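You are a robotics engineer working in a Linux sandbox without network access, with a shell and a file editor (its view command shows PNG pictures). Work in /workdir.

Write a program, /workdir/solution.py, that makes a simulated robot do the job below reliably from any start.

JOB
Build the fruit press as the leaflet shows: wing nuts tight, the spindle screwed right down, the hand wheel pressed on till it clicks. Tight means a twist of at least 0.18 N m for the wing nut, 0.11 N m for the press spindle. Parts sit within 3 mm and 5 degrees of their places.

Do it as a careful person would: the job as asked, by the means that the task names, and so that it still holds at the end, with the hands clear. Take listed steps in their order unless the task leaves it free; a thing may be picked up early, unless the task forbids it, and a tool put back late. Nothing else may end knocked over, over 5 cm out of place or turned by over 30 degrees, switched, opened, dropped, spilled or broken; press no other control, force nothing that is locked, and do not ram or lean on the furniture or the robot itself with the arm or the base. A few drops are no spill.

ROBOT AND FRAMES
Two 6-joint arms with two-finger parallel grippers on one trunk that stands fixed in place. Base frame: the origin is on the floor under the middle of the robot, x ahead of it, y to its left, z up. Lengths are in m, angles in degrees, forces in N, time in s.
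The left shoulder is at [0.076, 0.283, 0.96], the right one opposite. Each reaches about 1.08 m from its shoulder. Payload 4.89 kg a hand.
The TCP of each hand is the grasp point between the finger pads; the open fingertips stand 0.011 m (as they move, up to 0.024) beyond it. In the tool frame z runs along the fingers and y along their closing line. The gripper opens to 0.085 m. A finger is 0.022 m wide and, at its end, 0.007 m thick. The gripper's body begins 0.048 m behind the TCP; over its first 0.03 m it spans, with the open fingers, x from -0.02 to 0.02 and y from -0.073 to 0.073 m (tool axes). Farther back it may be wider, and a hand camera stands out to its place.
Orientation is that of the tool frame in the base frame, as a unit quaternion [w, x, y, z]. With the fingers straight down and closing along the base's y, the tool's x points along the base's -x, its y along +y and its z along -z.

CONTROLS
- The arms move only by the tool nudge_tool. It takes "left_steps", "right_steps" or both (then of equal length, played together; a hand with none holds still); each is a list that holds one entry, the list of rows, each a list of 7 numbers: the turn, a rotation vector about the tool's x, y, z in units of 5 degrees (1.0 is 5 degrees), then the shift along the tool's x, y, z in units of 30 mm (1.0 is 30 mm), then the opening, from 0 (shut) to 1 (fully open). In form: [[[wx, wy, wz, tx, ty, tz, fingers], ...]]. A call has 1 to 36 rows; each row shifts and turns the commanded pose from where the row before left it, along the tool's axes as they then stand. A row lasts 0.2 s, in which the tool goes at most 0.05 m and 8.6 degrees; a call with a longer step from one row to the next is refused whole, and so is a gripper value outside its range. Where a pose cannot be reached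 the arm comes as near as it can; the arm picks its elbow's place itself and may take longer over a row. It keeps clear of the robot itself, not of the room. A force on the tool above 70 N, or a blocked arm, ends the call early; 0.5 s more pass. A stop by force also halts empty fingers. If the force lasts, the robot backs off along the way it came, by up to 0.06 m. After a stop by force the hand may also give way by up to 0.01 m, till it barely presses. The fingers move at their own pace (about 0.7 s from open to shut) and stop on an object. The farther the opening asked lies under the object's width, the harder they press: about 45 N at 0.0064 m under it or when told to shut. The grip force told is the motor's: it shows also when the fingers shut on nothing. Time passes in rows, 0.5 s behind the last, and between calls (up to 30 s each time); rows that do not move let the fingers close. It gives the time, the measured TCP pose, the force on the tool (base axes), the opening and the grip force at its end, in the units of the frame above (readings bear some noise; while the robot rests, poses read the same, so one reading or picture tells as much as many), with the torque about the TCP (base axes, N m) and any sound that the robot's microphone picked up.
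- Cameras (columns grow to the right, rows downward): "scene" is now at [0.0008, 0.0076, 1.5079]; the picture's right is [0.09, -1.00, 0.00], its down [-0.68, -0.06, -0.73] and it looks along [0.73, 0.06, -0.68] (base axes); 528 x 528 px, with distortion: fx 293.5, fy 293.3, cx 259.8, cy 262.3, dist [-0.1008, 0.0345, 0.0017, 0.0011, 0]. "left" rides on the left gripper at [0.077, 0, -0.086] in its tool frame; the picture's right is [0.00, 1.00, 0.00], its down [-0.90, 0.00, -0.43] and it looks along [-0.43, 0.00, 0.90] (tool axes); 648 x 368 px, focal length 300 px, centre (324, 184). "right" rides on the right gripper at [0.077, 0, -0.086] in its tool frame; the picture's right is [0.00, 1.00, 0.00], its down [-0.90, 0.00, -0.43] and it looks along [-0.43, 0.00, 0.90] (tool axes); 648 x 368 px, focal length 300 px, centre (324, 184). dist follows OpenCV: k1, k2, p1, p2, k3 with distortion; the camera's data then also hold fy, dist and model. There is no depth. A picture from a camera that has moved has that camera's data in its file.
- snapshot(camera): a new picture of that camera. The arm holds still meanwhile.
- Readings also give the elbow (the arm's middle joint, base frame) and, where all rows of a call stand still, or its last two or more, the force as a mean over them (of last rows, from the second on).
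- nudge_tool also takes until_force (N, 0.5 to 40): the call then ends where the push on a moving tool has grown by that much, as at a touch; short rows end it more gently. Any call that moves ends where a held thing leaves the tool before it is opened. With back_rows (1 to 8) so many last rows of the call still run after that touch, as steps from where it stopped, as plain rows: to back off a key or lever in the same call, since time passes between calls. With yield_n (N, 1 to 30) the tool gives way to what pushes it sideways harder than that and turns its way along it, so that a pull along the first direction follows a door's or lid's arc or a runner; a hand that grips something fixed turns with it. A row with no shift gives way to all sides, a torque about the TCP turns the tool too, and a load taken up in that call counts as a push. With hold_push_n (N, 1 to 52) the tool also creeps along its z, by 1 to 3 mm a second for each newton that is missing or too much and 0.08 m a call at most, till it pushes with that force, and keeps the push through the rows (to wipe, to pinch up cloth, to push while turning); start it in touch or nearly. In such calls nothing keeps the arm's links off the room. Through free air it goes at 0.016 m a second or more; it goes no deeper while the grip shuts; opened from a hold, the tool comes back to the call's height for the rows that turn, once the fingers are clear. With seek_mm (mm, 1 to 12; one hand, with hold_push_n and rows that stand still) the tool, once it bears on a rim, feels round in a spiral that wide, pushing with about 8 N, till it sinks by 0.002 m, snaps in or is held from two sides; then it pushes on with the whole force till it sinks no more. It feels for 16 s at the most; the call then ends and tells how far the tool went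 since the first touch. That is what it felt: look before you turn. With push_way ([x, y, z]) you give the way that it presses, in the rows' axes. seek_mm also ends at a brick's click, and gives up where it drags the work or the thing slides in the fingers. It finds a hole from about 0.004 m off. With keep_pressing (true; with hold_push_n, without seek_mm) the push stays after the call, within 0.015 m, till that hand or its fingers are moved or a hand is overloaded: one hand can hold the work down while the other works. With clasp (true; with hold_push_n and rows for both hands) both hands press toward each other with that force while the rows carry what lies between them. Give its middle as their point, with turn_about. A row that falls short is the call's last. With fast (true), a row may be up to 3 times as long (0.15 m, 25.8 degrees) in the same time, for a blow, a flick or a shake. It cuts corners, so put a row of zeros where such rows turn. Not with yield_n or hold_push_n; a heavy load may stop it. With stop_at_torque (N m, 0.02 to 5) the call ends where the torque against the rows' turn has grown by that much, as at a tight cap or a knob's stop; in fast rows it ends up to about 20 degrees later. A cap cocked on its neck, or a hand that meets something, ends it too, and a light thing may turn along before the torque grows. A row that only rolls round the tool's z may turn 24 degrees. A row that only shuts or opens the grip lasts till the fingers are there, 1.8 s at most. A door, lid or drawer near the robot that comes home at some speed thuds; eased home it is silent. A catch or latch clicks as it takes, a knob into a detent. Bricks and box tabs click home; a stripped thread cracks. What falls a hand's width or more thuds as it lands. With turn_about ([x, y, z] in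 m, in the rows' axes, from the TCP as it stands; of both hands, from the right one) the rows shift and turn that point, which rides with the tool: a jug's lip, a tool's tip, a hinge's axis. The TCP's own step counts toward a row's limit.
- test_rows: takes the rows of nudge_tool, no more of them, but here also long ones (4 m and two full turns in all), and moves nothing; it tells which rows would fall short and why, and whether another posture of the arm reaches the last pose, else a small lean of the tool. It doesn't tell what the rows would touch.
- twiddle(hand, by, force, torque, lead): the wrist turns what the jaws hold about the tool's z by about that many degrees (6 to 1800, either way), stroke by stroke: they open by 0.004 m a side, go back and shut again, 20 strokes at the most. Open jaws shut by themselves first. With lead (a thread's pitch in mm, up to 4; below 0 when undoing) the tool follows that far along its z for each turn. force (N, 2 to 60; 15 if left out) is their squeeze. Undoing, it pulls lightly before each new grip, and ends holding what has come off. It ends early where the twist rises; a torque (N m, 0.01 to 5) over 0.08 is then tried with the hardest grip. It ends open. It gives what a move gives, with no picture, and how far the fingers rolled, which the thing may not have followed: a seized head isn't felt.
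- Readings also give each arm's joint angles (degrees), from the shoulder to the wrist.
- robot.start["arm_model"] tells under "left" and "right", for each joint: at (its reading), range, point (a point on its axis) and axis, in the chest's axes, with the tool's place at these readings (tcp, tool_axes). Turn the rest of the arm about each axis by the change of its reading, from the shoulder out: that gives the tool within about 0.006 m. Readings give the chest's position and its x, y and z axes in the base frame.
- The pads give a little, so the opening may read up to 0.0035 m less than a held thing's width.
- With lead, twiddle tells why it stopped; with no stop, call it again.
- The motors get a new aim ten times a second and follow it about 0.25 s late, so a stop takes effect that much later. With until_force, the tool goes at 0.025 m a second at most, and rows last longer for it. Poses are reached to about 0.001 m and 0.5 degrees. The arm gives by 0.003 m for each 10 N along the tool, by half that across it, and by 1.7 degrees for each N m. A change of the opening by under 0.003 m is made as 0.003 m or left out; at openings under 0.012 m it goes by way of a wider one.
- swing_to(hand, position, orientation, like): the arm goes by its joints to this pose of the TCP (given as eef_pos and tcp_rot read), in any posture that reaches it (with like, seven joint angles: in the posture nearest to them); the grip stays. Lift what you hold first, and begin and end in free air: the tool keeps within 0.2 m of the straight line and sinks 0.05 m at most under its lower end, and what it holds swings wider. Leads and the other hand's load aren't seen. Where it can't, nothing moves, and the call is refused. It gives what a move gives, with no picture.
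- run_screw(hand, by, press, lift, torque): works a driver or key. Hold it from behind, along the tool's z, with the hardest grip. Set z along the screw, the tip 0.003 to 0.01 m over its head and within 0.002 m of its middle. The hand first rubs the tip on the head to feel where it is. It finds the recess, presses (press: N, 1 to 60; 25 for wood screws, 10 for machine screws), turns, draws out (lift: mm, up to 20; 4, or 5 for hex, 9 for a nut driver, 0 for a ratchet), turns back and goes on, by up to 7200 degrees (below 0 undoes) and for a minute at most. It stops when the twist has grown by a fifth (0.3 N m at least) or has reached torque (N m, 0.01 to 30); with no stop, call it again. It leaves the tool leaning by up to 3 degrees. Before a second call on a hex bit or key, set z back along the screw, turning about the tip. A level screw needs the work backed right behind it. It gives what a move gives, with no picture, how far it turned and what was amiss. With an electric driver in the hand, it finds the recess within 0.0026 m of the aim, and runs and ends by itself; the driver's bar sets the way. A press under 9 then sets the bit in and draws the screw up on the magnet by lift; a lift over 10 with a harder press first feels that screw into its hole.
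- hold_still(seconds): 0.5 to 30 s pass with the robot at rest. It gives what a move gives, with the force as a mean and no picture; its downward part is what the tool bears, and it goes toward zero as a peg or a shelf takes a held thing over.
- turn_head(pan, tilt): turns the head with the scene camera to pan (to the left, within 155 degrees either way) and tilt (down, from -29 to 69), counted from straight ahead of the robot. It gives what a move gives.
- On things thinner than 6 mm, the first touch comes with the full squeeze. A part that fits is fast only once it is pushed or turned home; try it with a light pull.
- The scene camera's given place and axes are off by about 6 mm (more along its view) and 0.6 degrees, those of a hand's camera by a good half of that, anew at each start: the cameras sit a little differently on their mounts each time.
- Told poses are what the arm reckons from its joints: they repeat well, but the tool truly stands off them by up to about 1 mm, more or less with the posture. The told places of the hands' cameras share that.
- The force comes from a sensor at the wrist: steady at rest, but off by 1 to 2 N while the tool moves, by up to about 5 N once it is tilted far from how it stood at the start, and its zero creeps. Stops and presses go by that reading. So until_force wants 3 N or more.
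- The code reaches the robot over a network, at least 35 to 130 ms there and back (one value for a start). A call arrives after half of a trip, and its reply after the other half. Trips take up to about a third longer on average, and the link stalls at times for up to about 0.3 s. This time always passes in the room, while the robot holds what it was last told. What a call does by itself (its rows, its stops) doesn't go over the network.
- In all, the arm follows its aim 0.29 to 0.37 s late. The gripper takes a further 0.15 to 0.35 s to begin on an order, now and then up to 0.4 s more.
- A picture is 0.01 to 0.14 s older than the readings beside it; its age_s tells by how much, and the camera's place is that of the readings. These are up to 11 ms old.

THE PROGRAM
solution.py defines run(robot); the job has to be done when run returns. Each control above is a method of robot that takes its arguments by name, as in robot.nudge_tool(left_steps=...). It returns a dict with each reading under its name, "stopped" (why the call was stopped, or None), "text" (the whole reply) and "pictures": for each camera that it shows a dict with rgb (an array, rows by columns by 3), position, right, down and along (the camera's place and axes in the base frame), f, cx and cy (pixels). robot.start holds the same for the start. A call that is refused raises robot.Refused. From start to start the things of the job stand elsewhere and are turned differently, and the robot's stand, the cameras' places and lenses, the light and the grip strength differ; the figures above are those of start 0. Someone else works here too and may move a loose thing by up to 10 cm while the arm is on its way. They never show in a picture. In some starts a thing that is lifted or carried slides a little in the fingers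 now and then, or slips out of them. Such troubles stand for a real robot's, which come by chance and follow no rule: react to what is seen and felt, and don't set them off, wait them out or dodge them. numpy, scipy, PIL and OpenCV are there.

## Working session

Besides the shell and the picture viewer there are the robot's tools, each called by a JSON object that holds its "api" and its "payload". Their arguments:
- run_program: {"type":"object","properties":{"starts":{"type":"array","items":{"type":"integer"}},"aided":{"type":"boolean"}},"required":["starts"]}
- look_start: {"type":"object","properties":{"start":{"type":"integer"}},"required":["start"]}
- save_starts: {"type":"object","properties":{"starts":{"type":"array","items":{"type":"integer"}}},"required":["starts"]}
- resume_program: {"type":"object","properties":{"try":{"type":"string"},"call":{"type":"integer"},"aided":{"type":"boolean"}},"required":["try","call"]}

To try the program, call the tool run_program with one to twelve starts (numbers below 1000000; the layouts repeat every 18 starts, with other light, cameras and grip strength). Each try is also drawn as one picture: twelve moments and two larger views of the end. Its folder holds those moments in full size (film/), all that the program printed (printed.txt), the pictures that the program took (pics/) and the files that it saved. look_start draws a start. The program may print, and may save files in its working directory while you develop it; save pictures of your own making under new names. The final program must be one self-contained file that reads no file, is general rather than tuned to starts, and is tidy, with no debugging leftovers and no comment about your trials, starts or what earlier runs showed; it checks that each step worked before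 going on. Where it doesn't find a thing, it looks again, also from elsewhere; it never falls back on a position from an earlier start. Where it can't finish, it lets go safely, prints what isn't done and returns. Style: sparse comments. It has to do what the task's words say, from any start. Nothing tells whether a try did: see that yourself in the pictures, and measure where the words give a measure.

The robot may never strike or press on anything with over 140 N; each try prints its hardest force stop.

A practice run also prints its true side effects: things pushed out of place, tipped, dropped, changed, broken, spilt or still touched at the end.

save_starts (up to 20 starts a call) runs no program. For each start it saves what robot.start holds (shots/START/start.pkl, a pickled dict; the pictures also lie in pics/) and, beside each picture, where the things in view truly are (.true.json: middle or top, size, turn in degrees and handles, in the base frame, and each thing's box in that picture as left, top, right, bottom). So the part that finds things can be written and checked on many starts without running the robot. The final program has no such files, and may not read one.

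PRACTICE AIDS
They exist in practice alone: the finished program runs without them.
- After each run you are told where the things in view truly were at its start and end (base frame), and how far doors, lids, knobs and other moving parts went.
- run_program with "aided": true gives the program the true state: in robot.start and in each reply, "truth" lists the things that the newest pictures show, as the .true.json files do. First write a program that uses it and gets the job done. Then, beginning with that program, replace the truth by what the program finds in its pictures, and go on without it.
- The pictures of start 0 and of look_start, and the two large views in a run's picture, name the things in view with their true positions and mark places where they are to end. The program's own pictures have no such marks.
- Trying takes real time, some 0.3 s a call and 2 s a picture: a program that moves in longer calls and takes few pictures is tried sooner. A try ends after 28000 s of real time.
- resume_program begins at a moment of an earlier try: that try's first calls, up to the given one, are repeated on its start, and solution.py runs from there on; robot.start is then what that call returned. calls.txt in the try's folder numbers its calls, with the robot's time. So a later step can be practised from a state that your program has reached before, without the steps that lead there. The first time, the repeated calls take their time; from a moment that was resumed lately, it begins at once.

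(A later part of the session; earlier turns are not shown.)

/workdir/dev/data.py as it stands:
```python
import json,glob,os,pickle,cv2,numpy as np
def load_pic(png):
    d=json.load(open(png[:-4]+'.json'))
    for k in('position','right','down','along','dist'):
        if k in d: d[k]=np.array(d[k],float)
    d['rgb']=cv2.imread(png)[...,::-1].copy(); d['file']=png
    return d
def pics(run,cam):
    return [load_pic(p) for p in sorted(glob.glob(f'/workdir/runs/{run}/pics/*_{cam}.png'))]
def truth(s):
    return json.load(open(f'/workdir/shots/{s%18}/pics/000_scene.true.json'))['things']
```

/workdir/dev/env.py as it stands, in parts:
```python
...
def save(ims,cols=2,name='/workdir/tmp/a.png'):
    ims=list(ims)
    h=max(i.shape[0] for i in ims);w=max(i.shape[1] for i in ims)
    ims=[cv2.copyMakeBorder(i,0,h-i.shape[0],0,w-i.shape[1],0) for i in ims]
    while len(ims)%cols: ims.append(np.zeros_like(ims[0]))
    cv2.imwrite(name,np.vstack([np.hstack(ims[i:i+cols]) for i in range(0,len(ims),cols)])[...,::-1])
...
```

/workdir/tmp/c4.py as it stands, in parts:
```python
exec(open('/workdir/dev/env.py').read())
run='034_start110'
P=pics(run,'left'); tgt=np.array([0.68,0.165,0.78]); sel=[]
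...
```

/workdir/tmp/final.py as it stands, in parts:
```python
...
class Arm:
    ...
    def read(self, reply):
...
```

View /workdir/tmp/a.png

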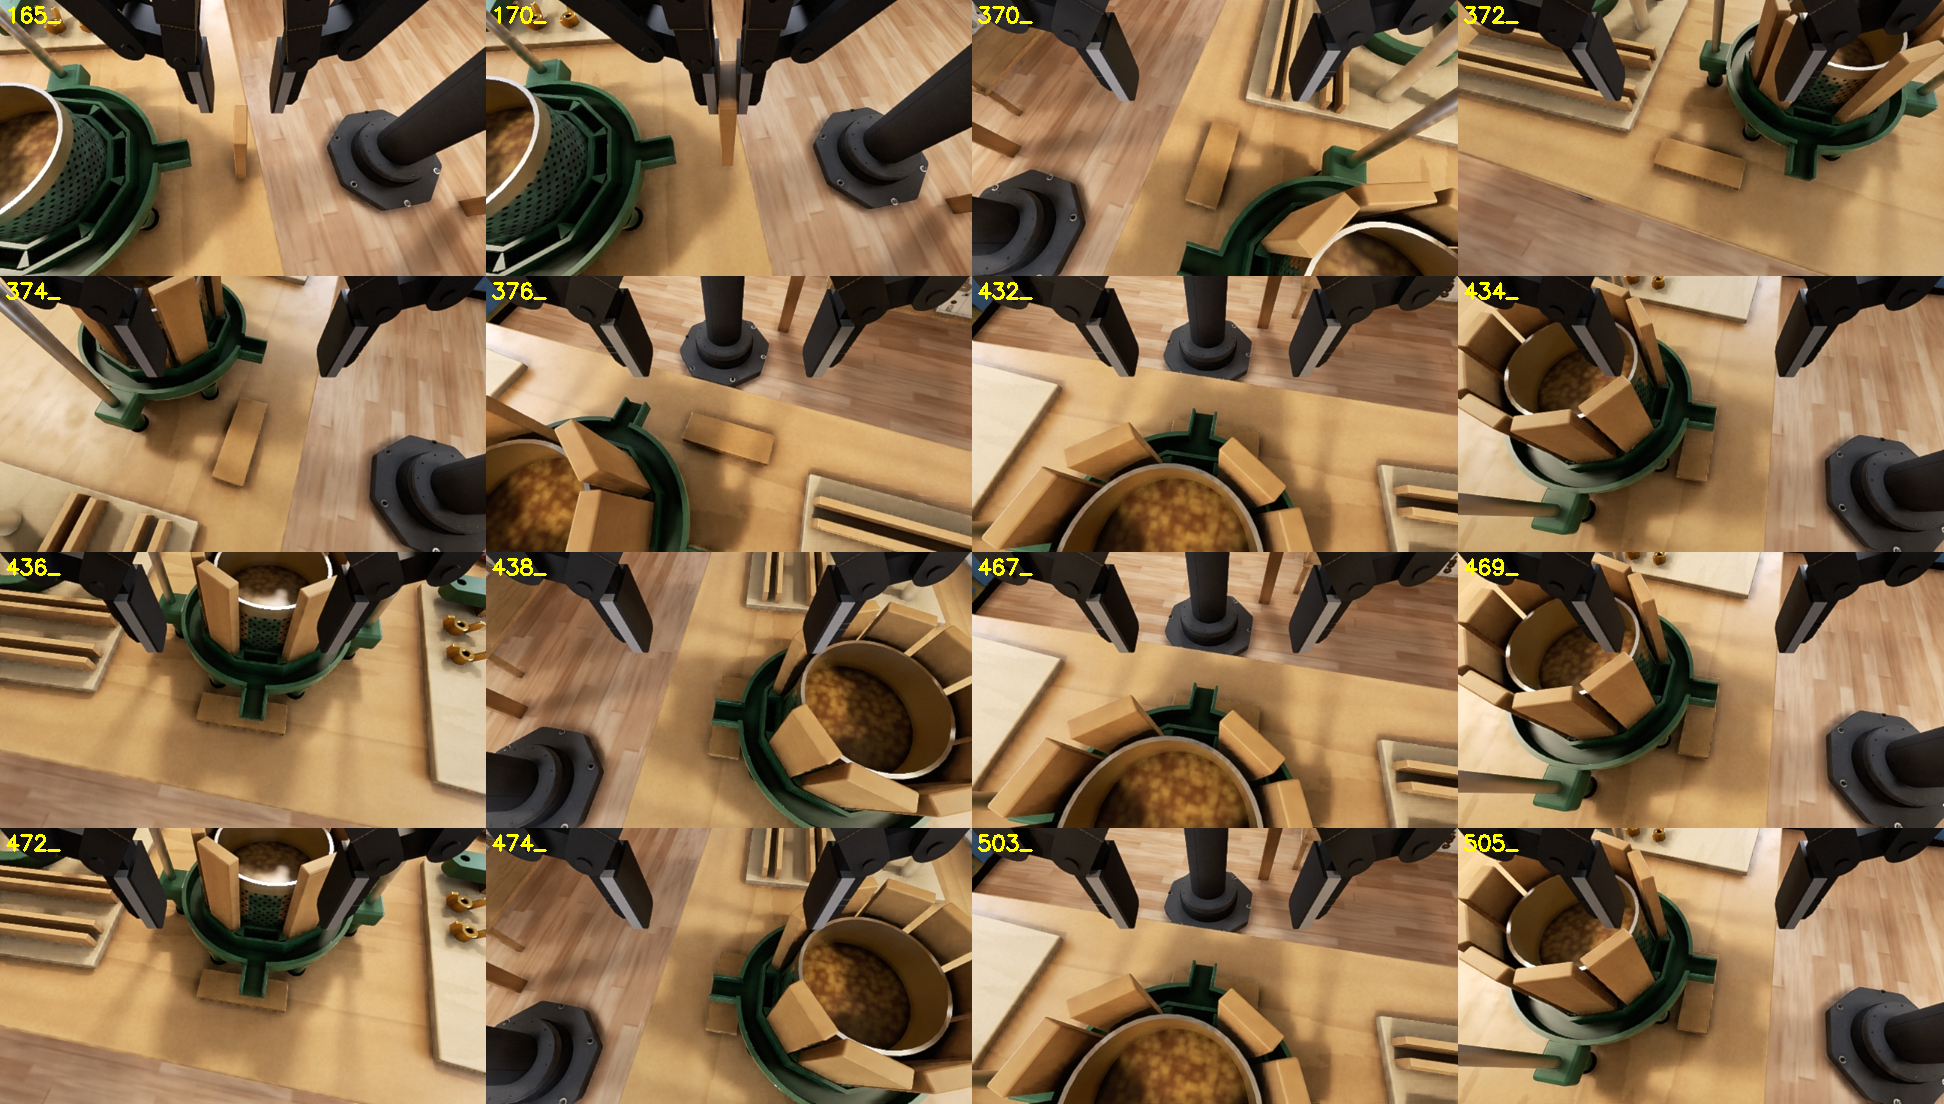

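```bash
cd /workdir; cat > tmp/c5.py <<'E'
exec(open('/workdir/dev/env.py').read())
run='034_start110'
num=lambda p:int(p['file'].split('/')[-1].split('_')[0])
P=sorted([p for s in ('left','right') for p in pics(run,s) if 345<=num(p)<=412],key=num)
print([p['file'].split('/')[-1][:5] for p in P])
ims=[]
for p in P[:24]:
    im=np.ascontiguousarray(cv2.resize(p['rgb'],None,fx=.7,fy=.7)[::-1,::-1]); cv2.putText(im,p['file'].split('/')[-1][:5],(5,22),0,0.7,(255,255,0),2); ims.append(im)
save(ims,4)
E
timeout 100 python tmp/c5.py; sed -n 372,400p runs/034_start110/calls.txt
```

```text
['346_l', '350_l', '352_l', '357_l', '360_l', '370_l', '372_l', '374_l', '376_l', '379_l', '381_l', '390_l', '392_l', '394_l', '396_l', '398_l', '400_l', '402_l', '404_l', '406_l', '409_l', '411_l']
372 894.2 s nudge_tool
373 894.3 s snapshot
374 898.2 s nudge_tool
375 898.2 s snapshot
376 903.8 s nudge_tool
377 903.8 s snapshot
378 907.7 s nudge_tool
379 907.8 s snapshot
380 911.7 s nudge_tool
381 911.7 s snapshot
382 915.7 s nudge_tool
383 915.7 s snapshot
384 931.4 s nudge_tool
385 931.5 s snapshot
386 936.0 s nudge_tool
387 936.1 s snapshot
388 940.0 s nudge_tool
389 940.0 s snapshot
390 944.5 s nudge_tool
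391 944.6 s snapshot
392 949.9 s nudge_tool
393 952.1 s nudge_tool
394 956.2 s nudge_tool
395 956.3 s snapshot
396 959.6 s nudge_tool
397 959.7 s snapshot
398 963.0 s nudge_tool
399 963.0 s snapshot
400 966.3 s nudge_tool
```

View /workdir/tmp/a.png

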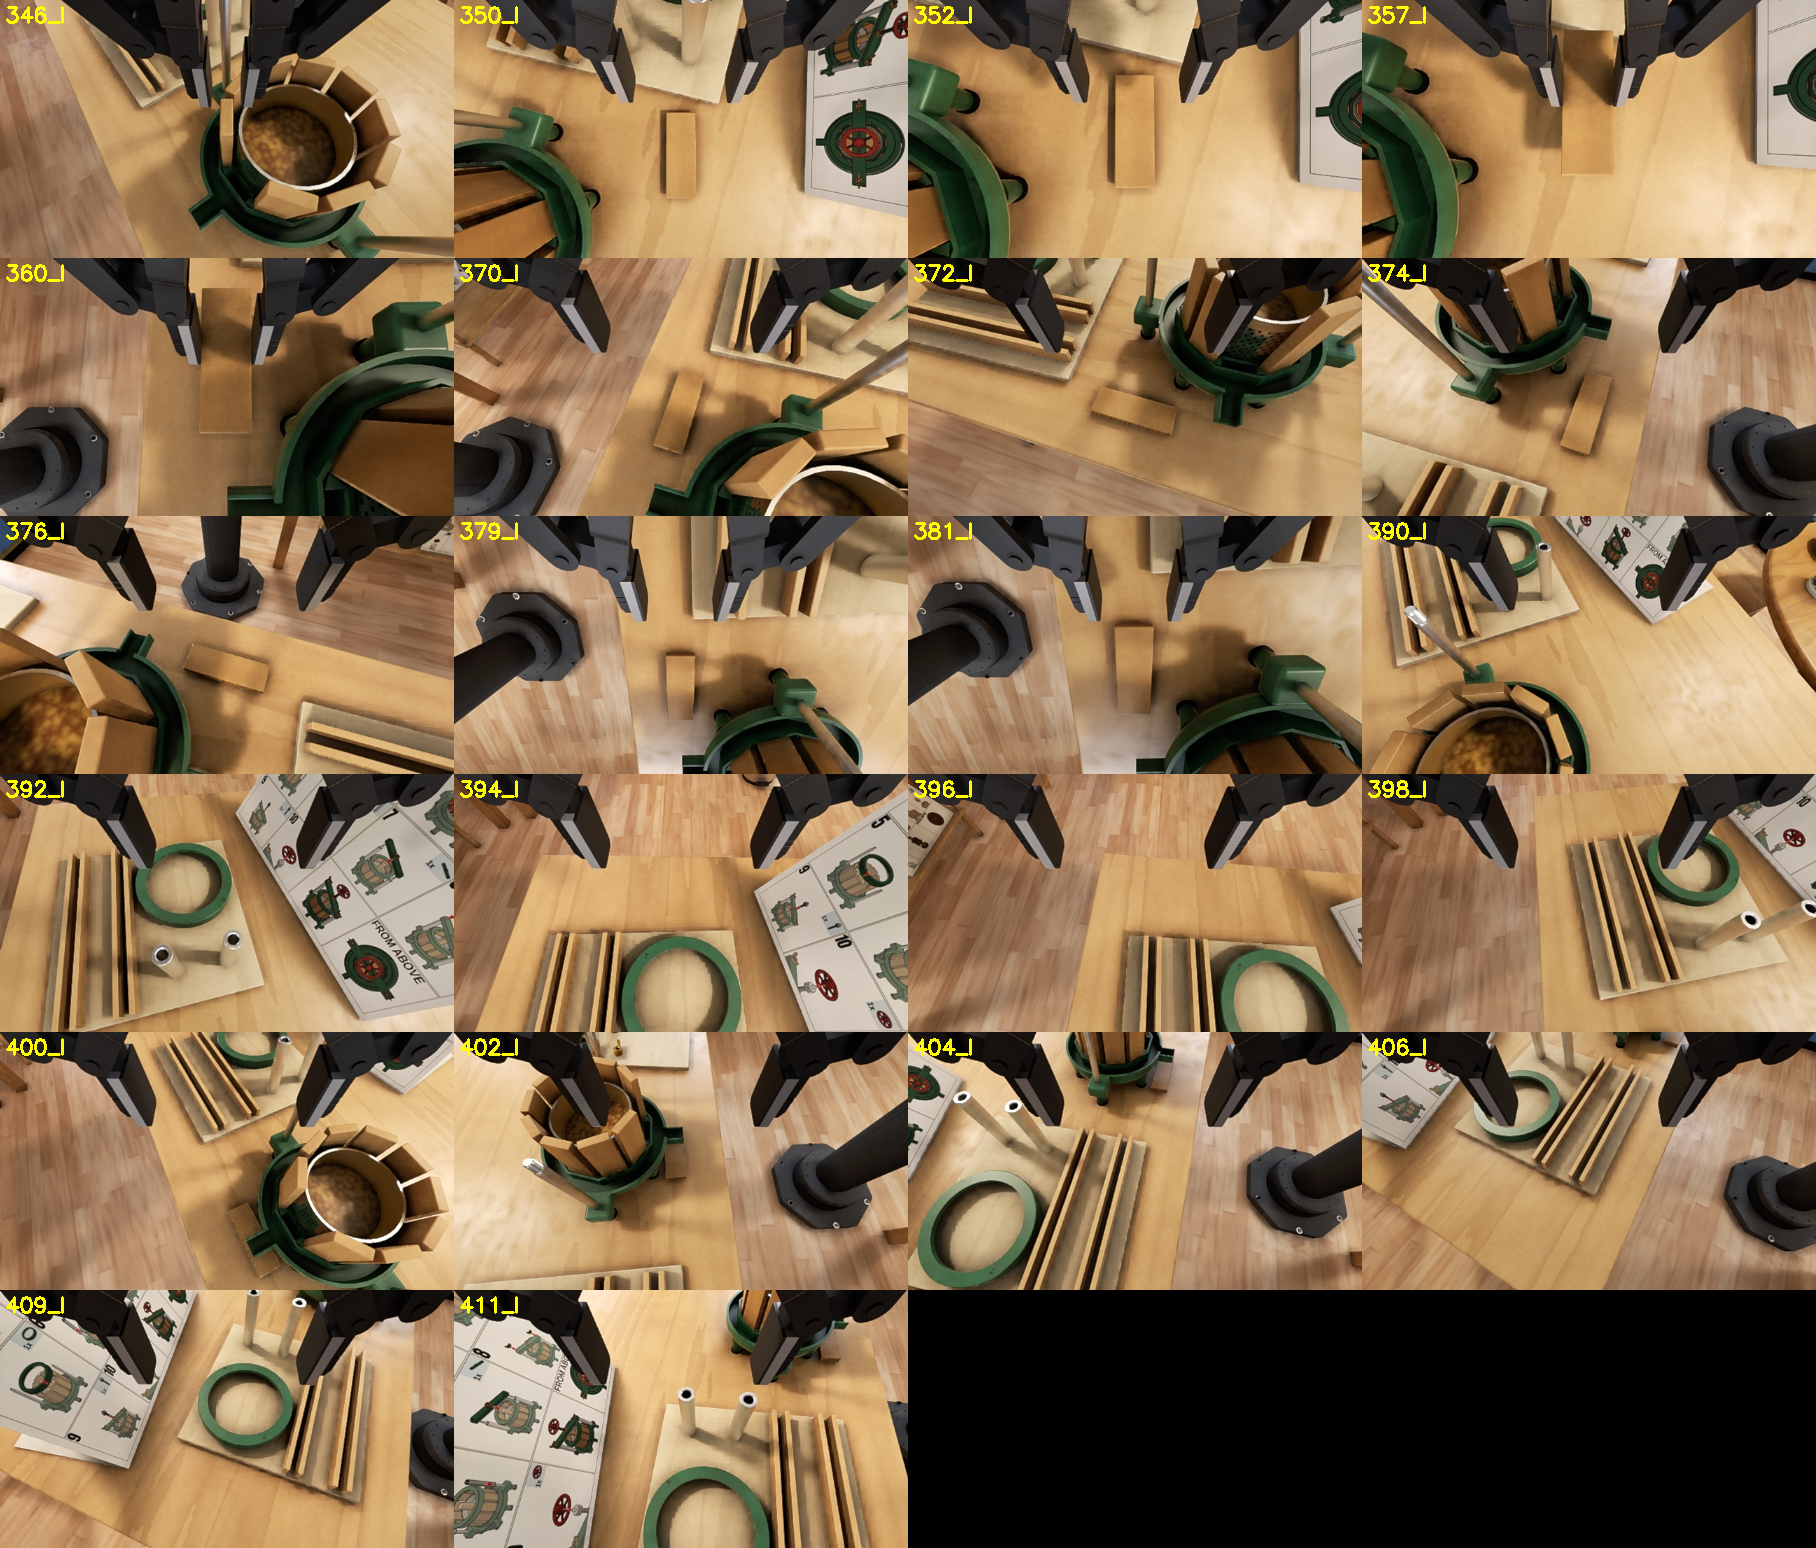

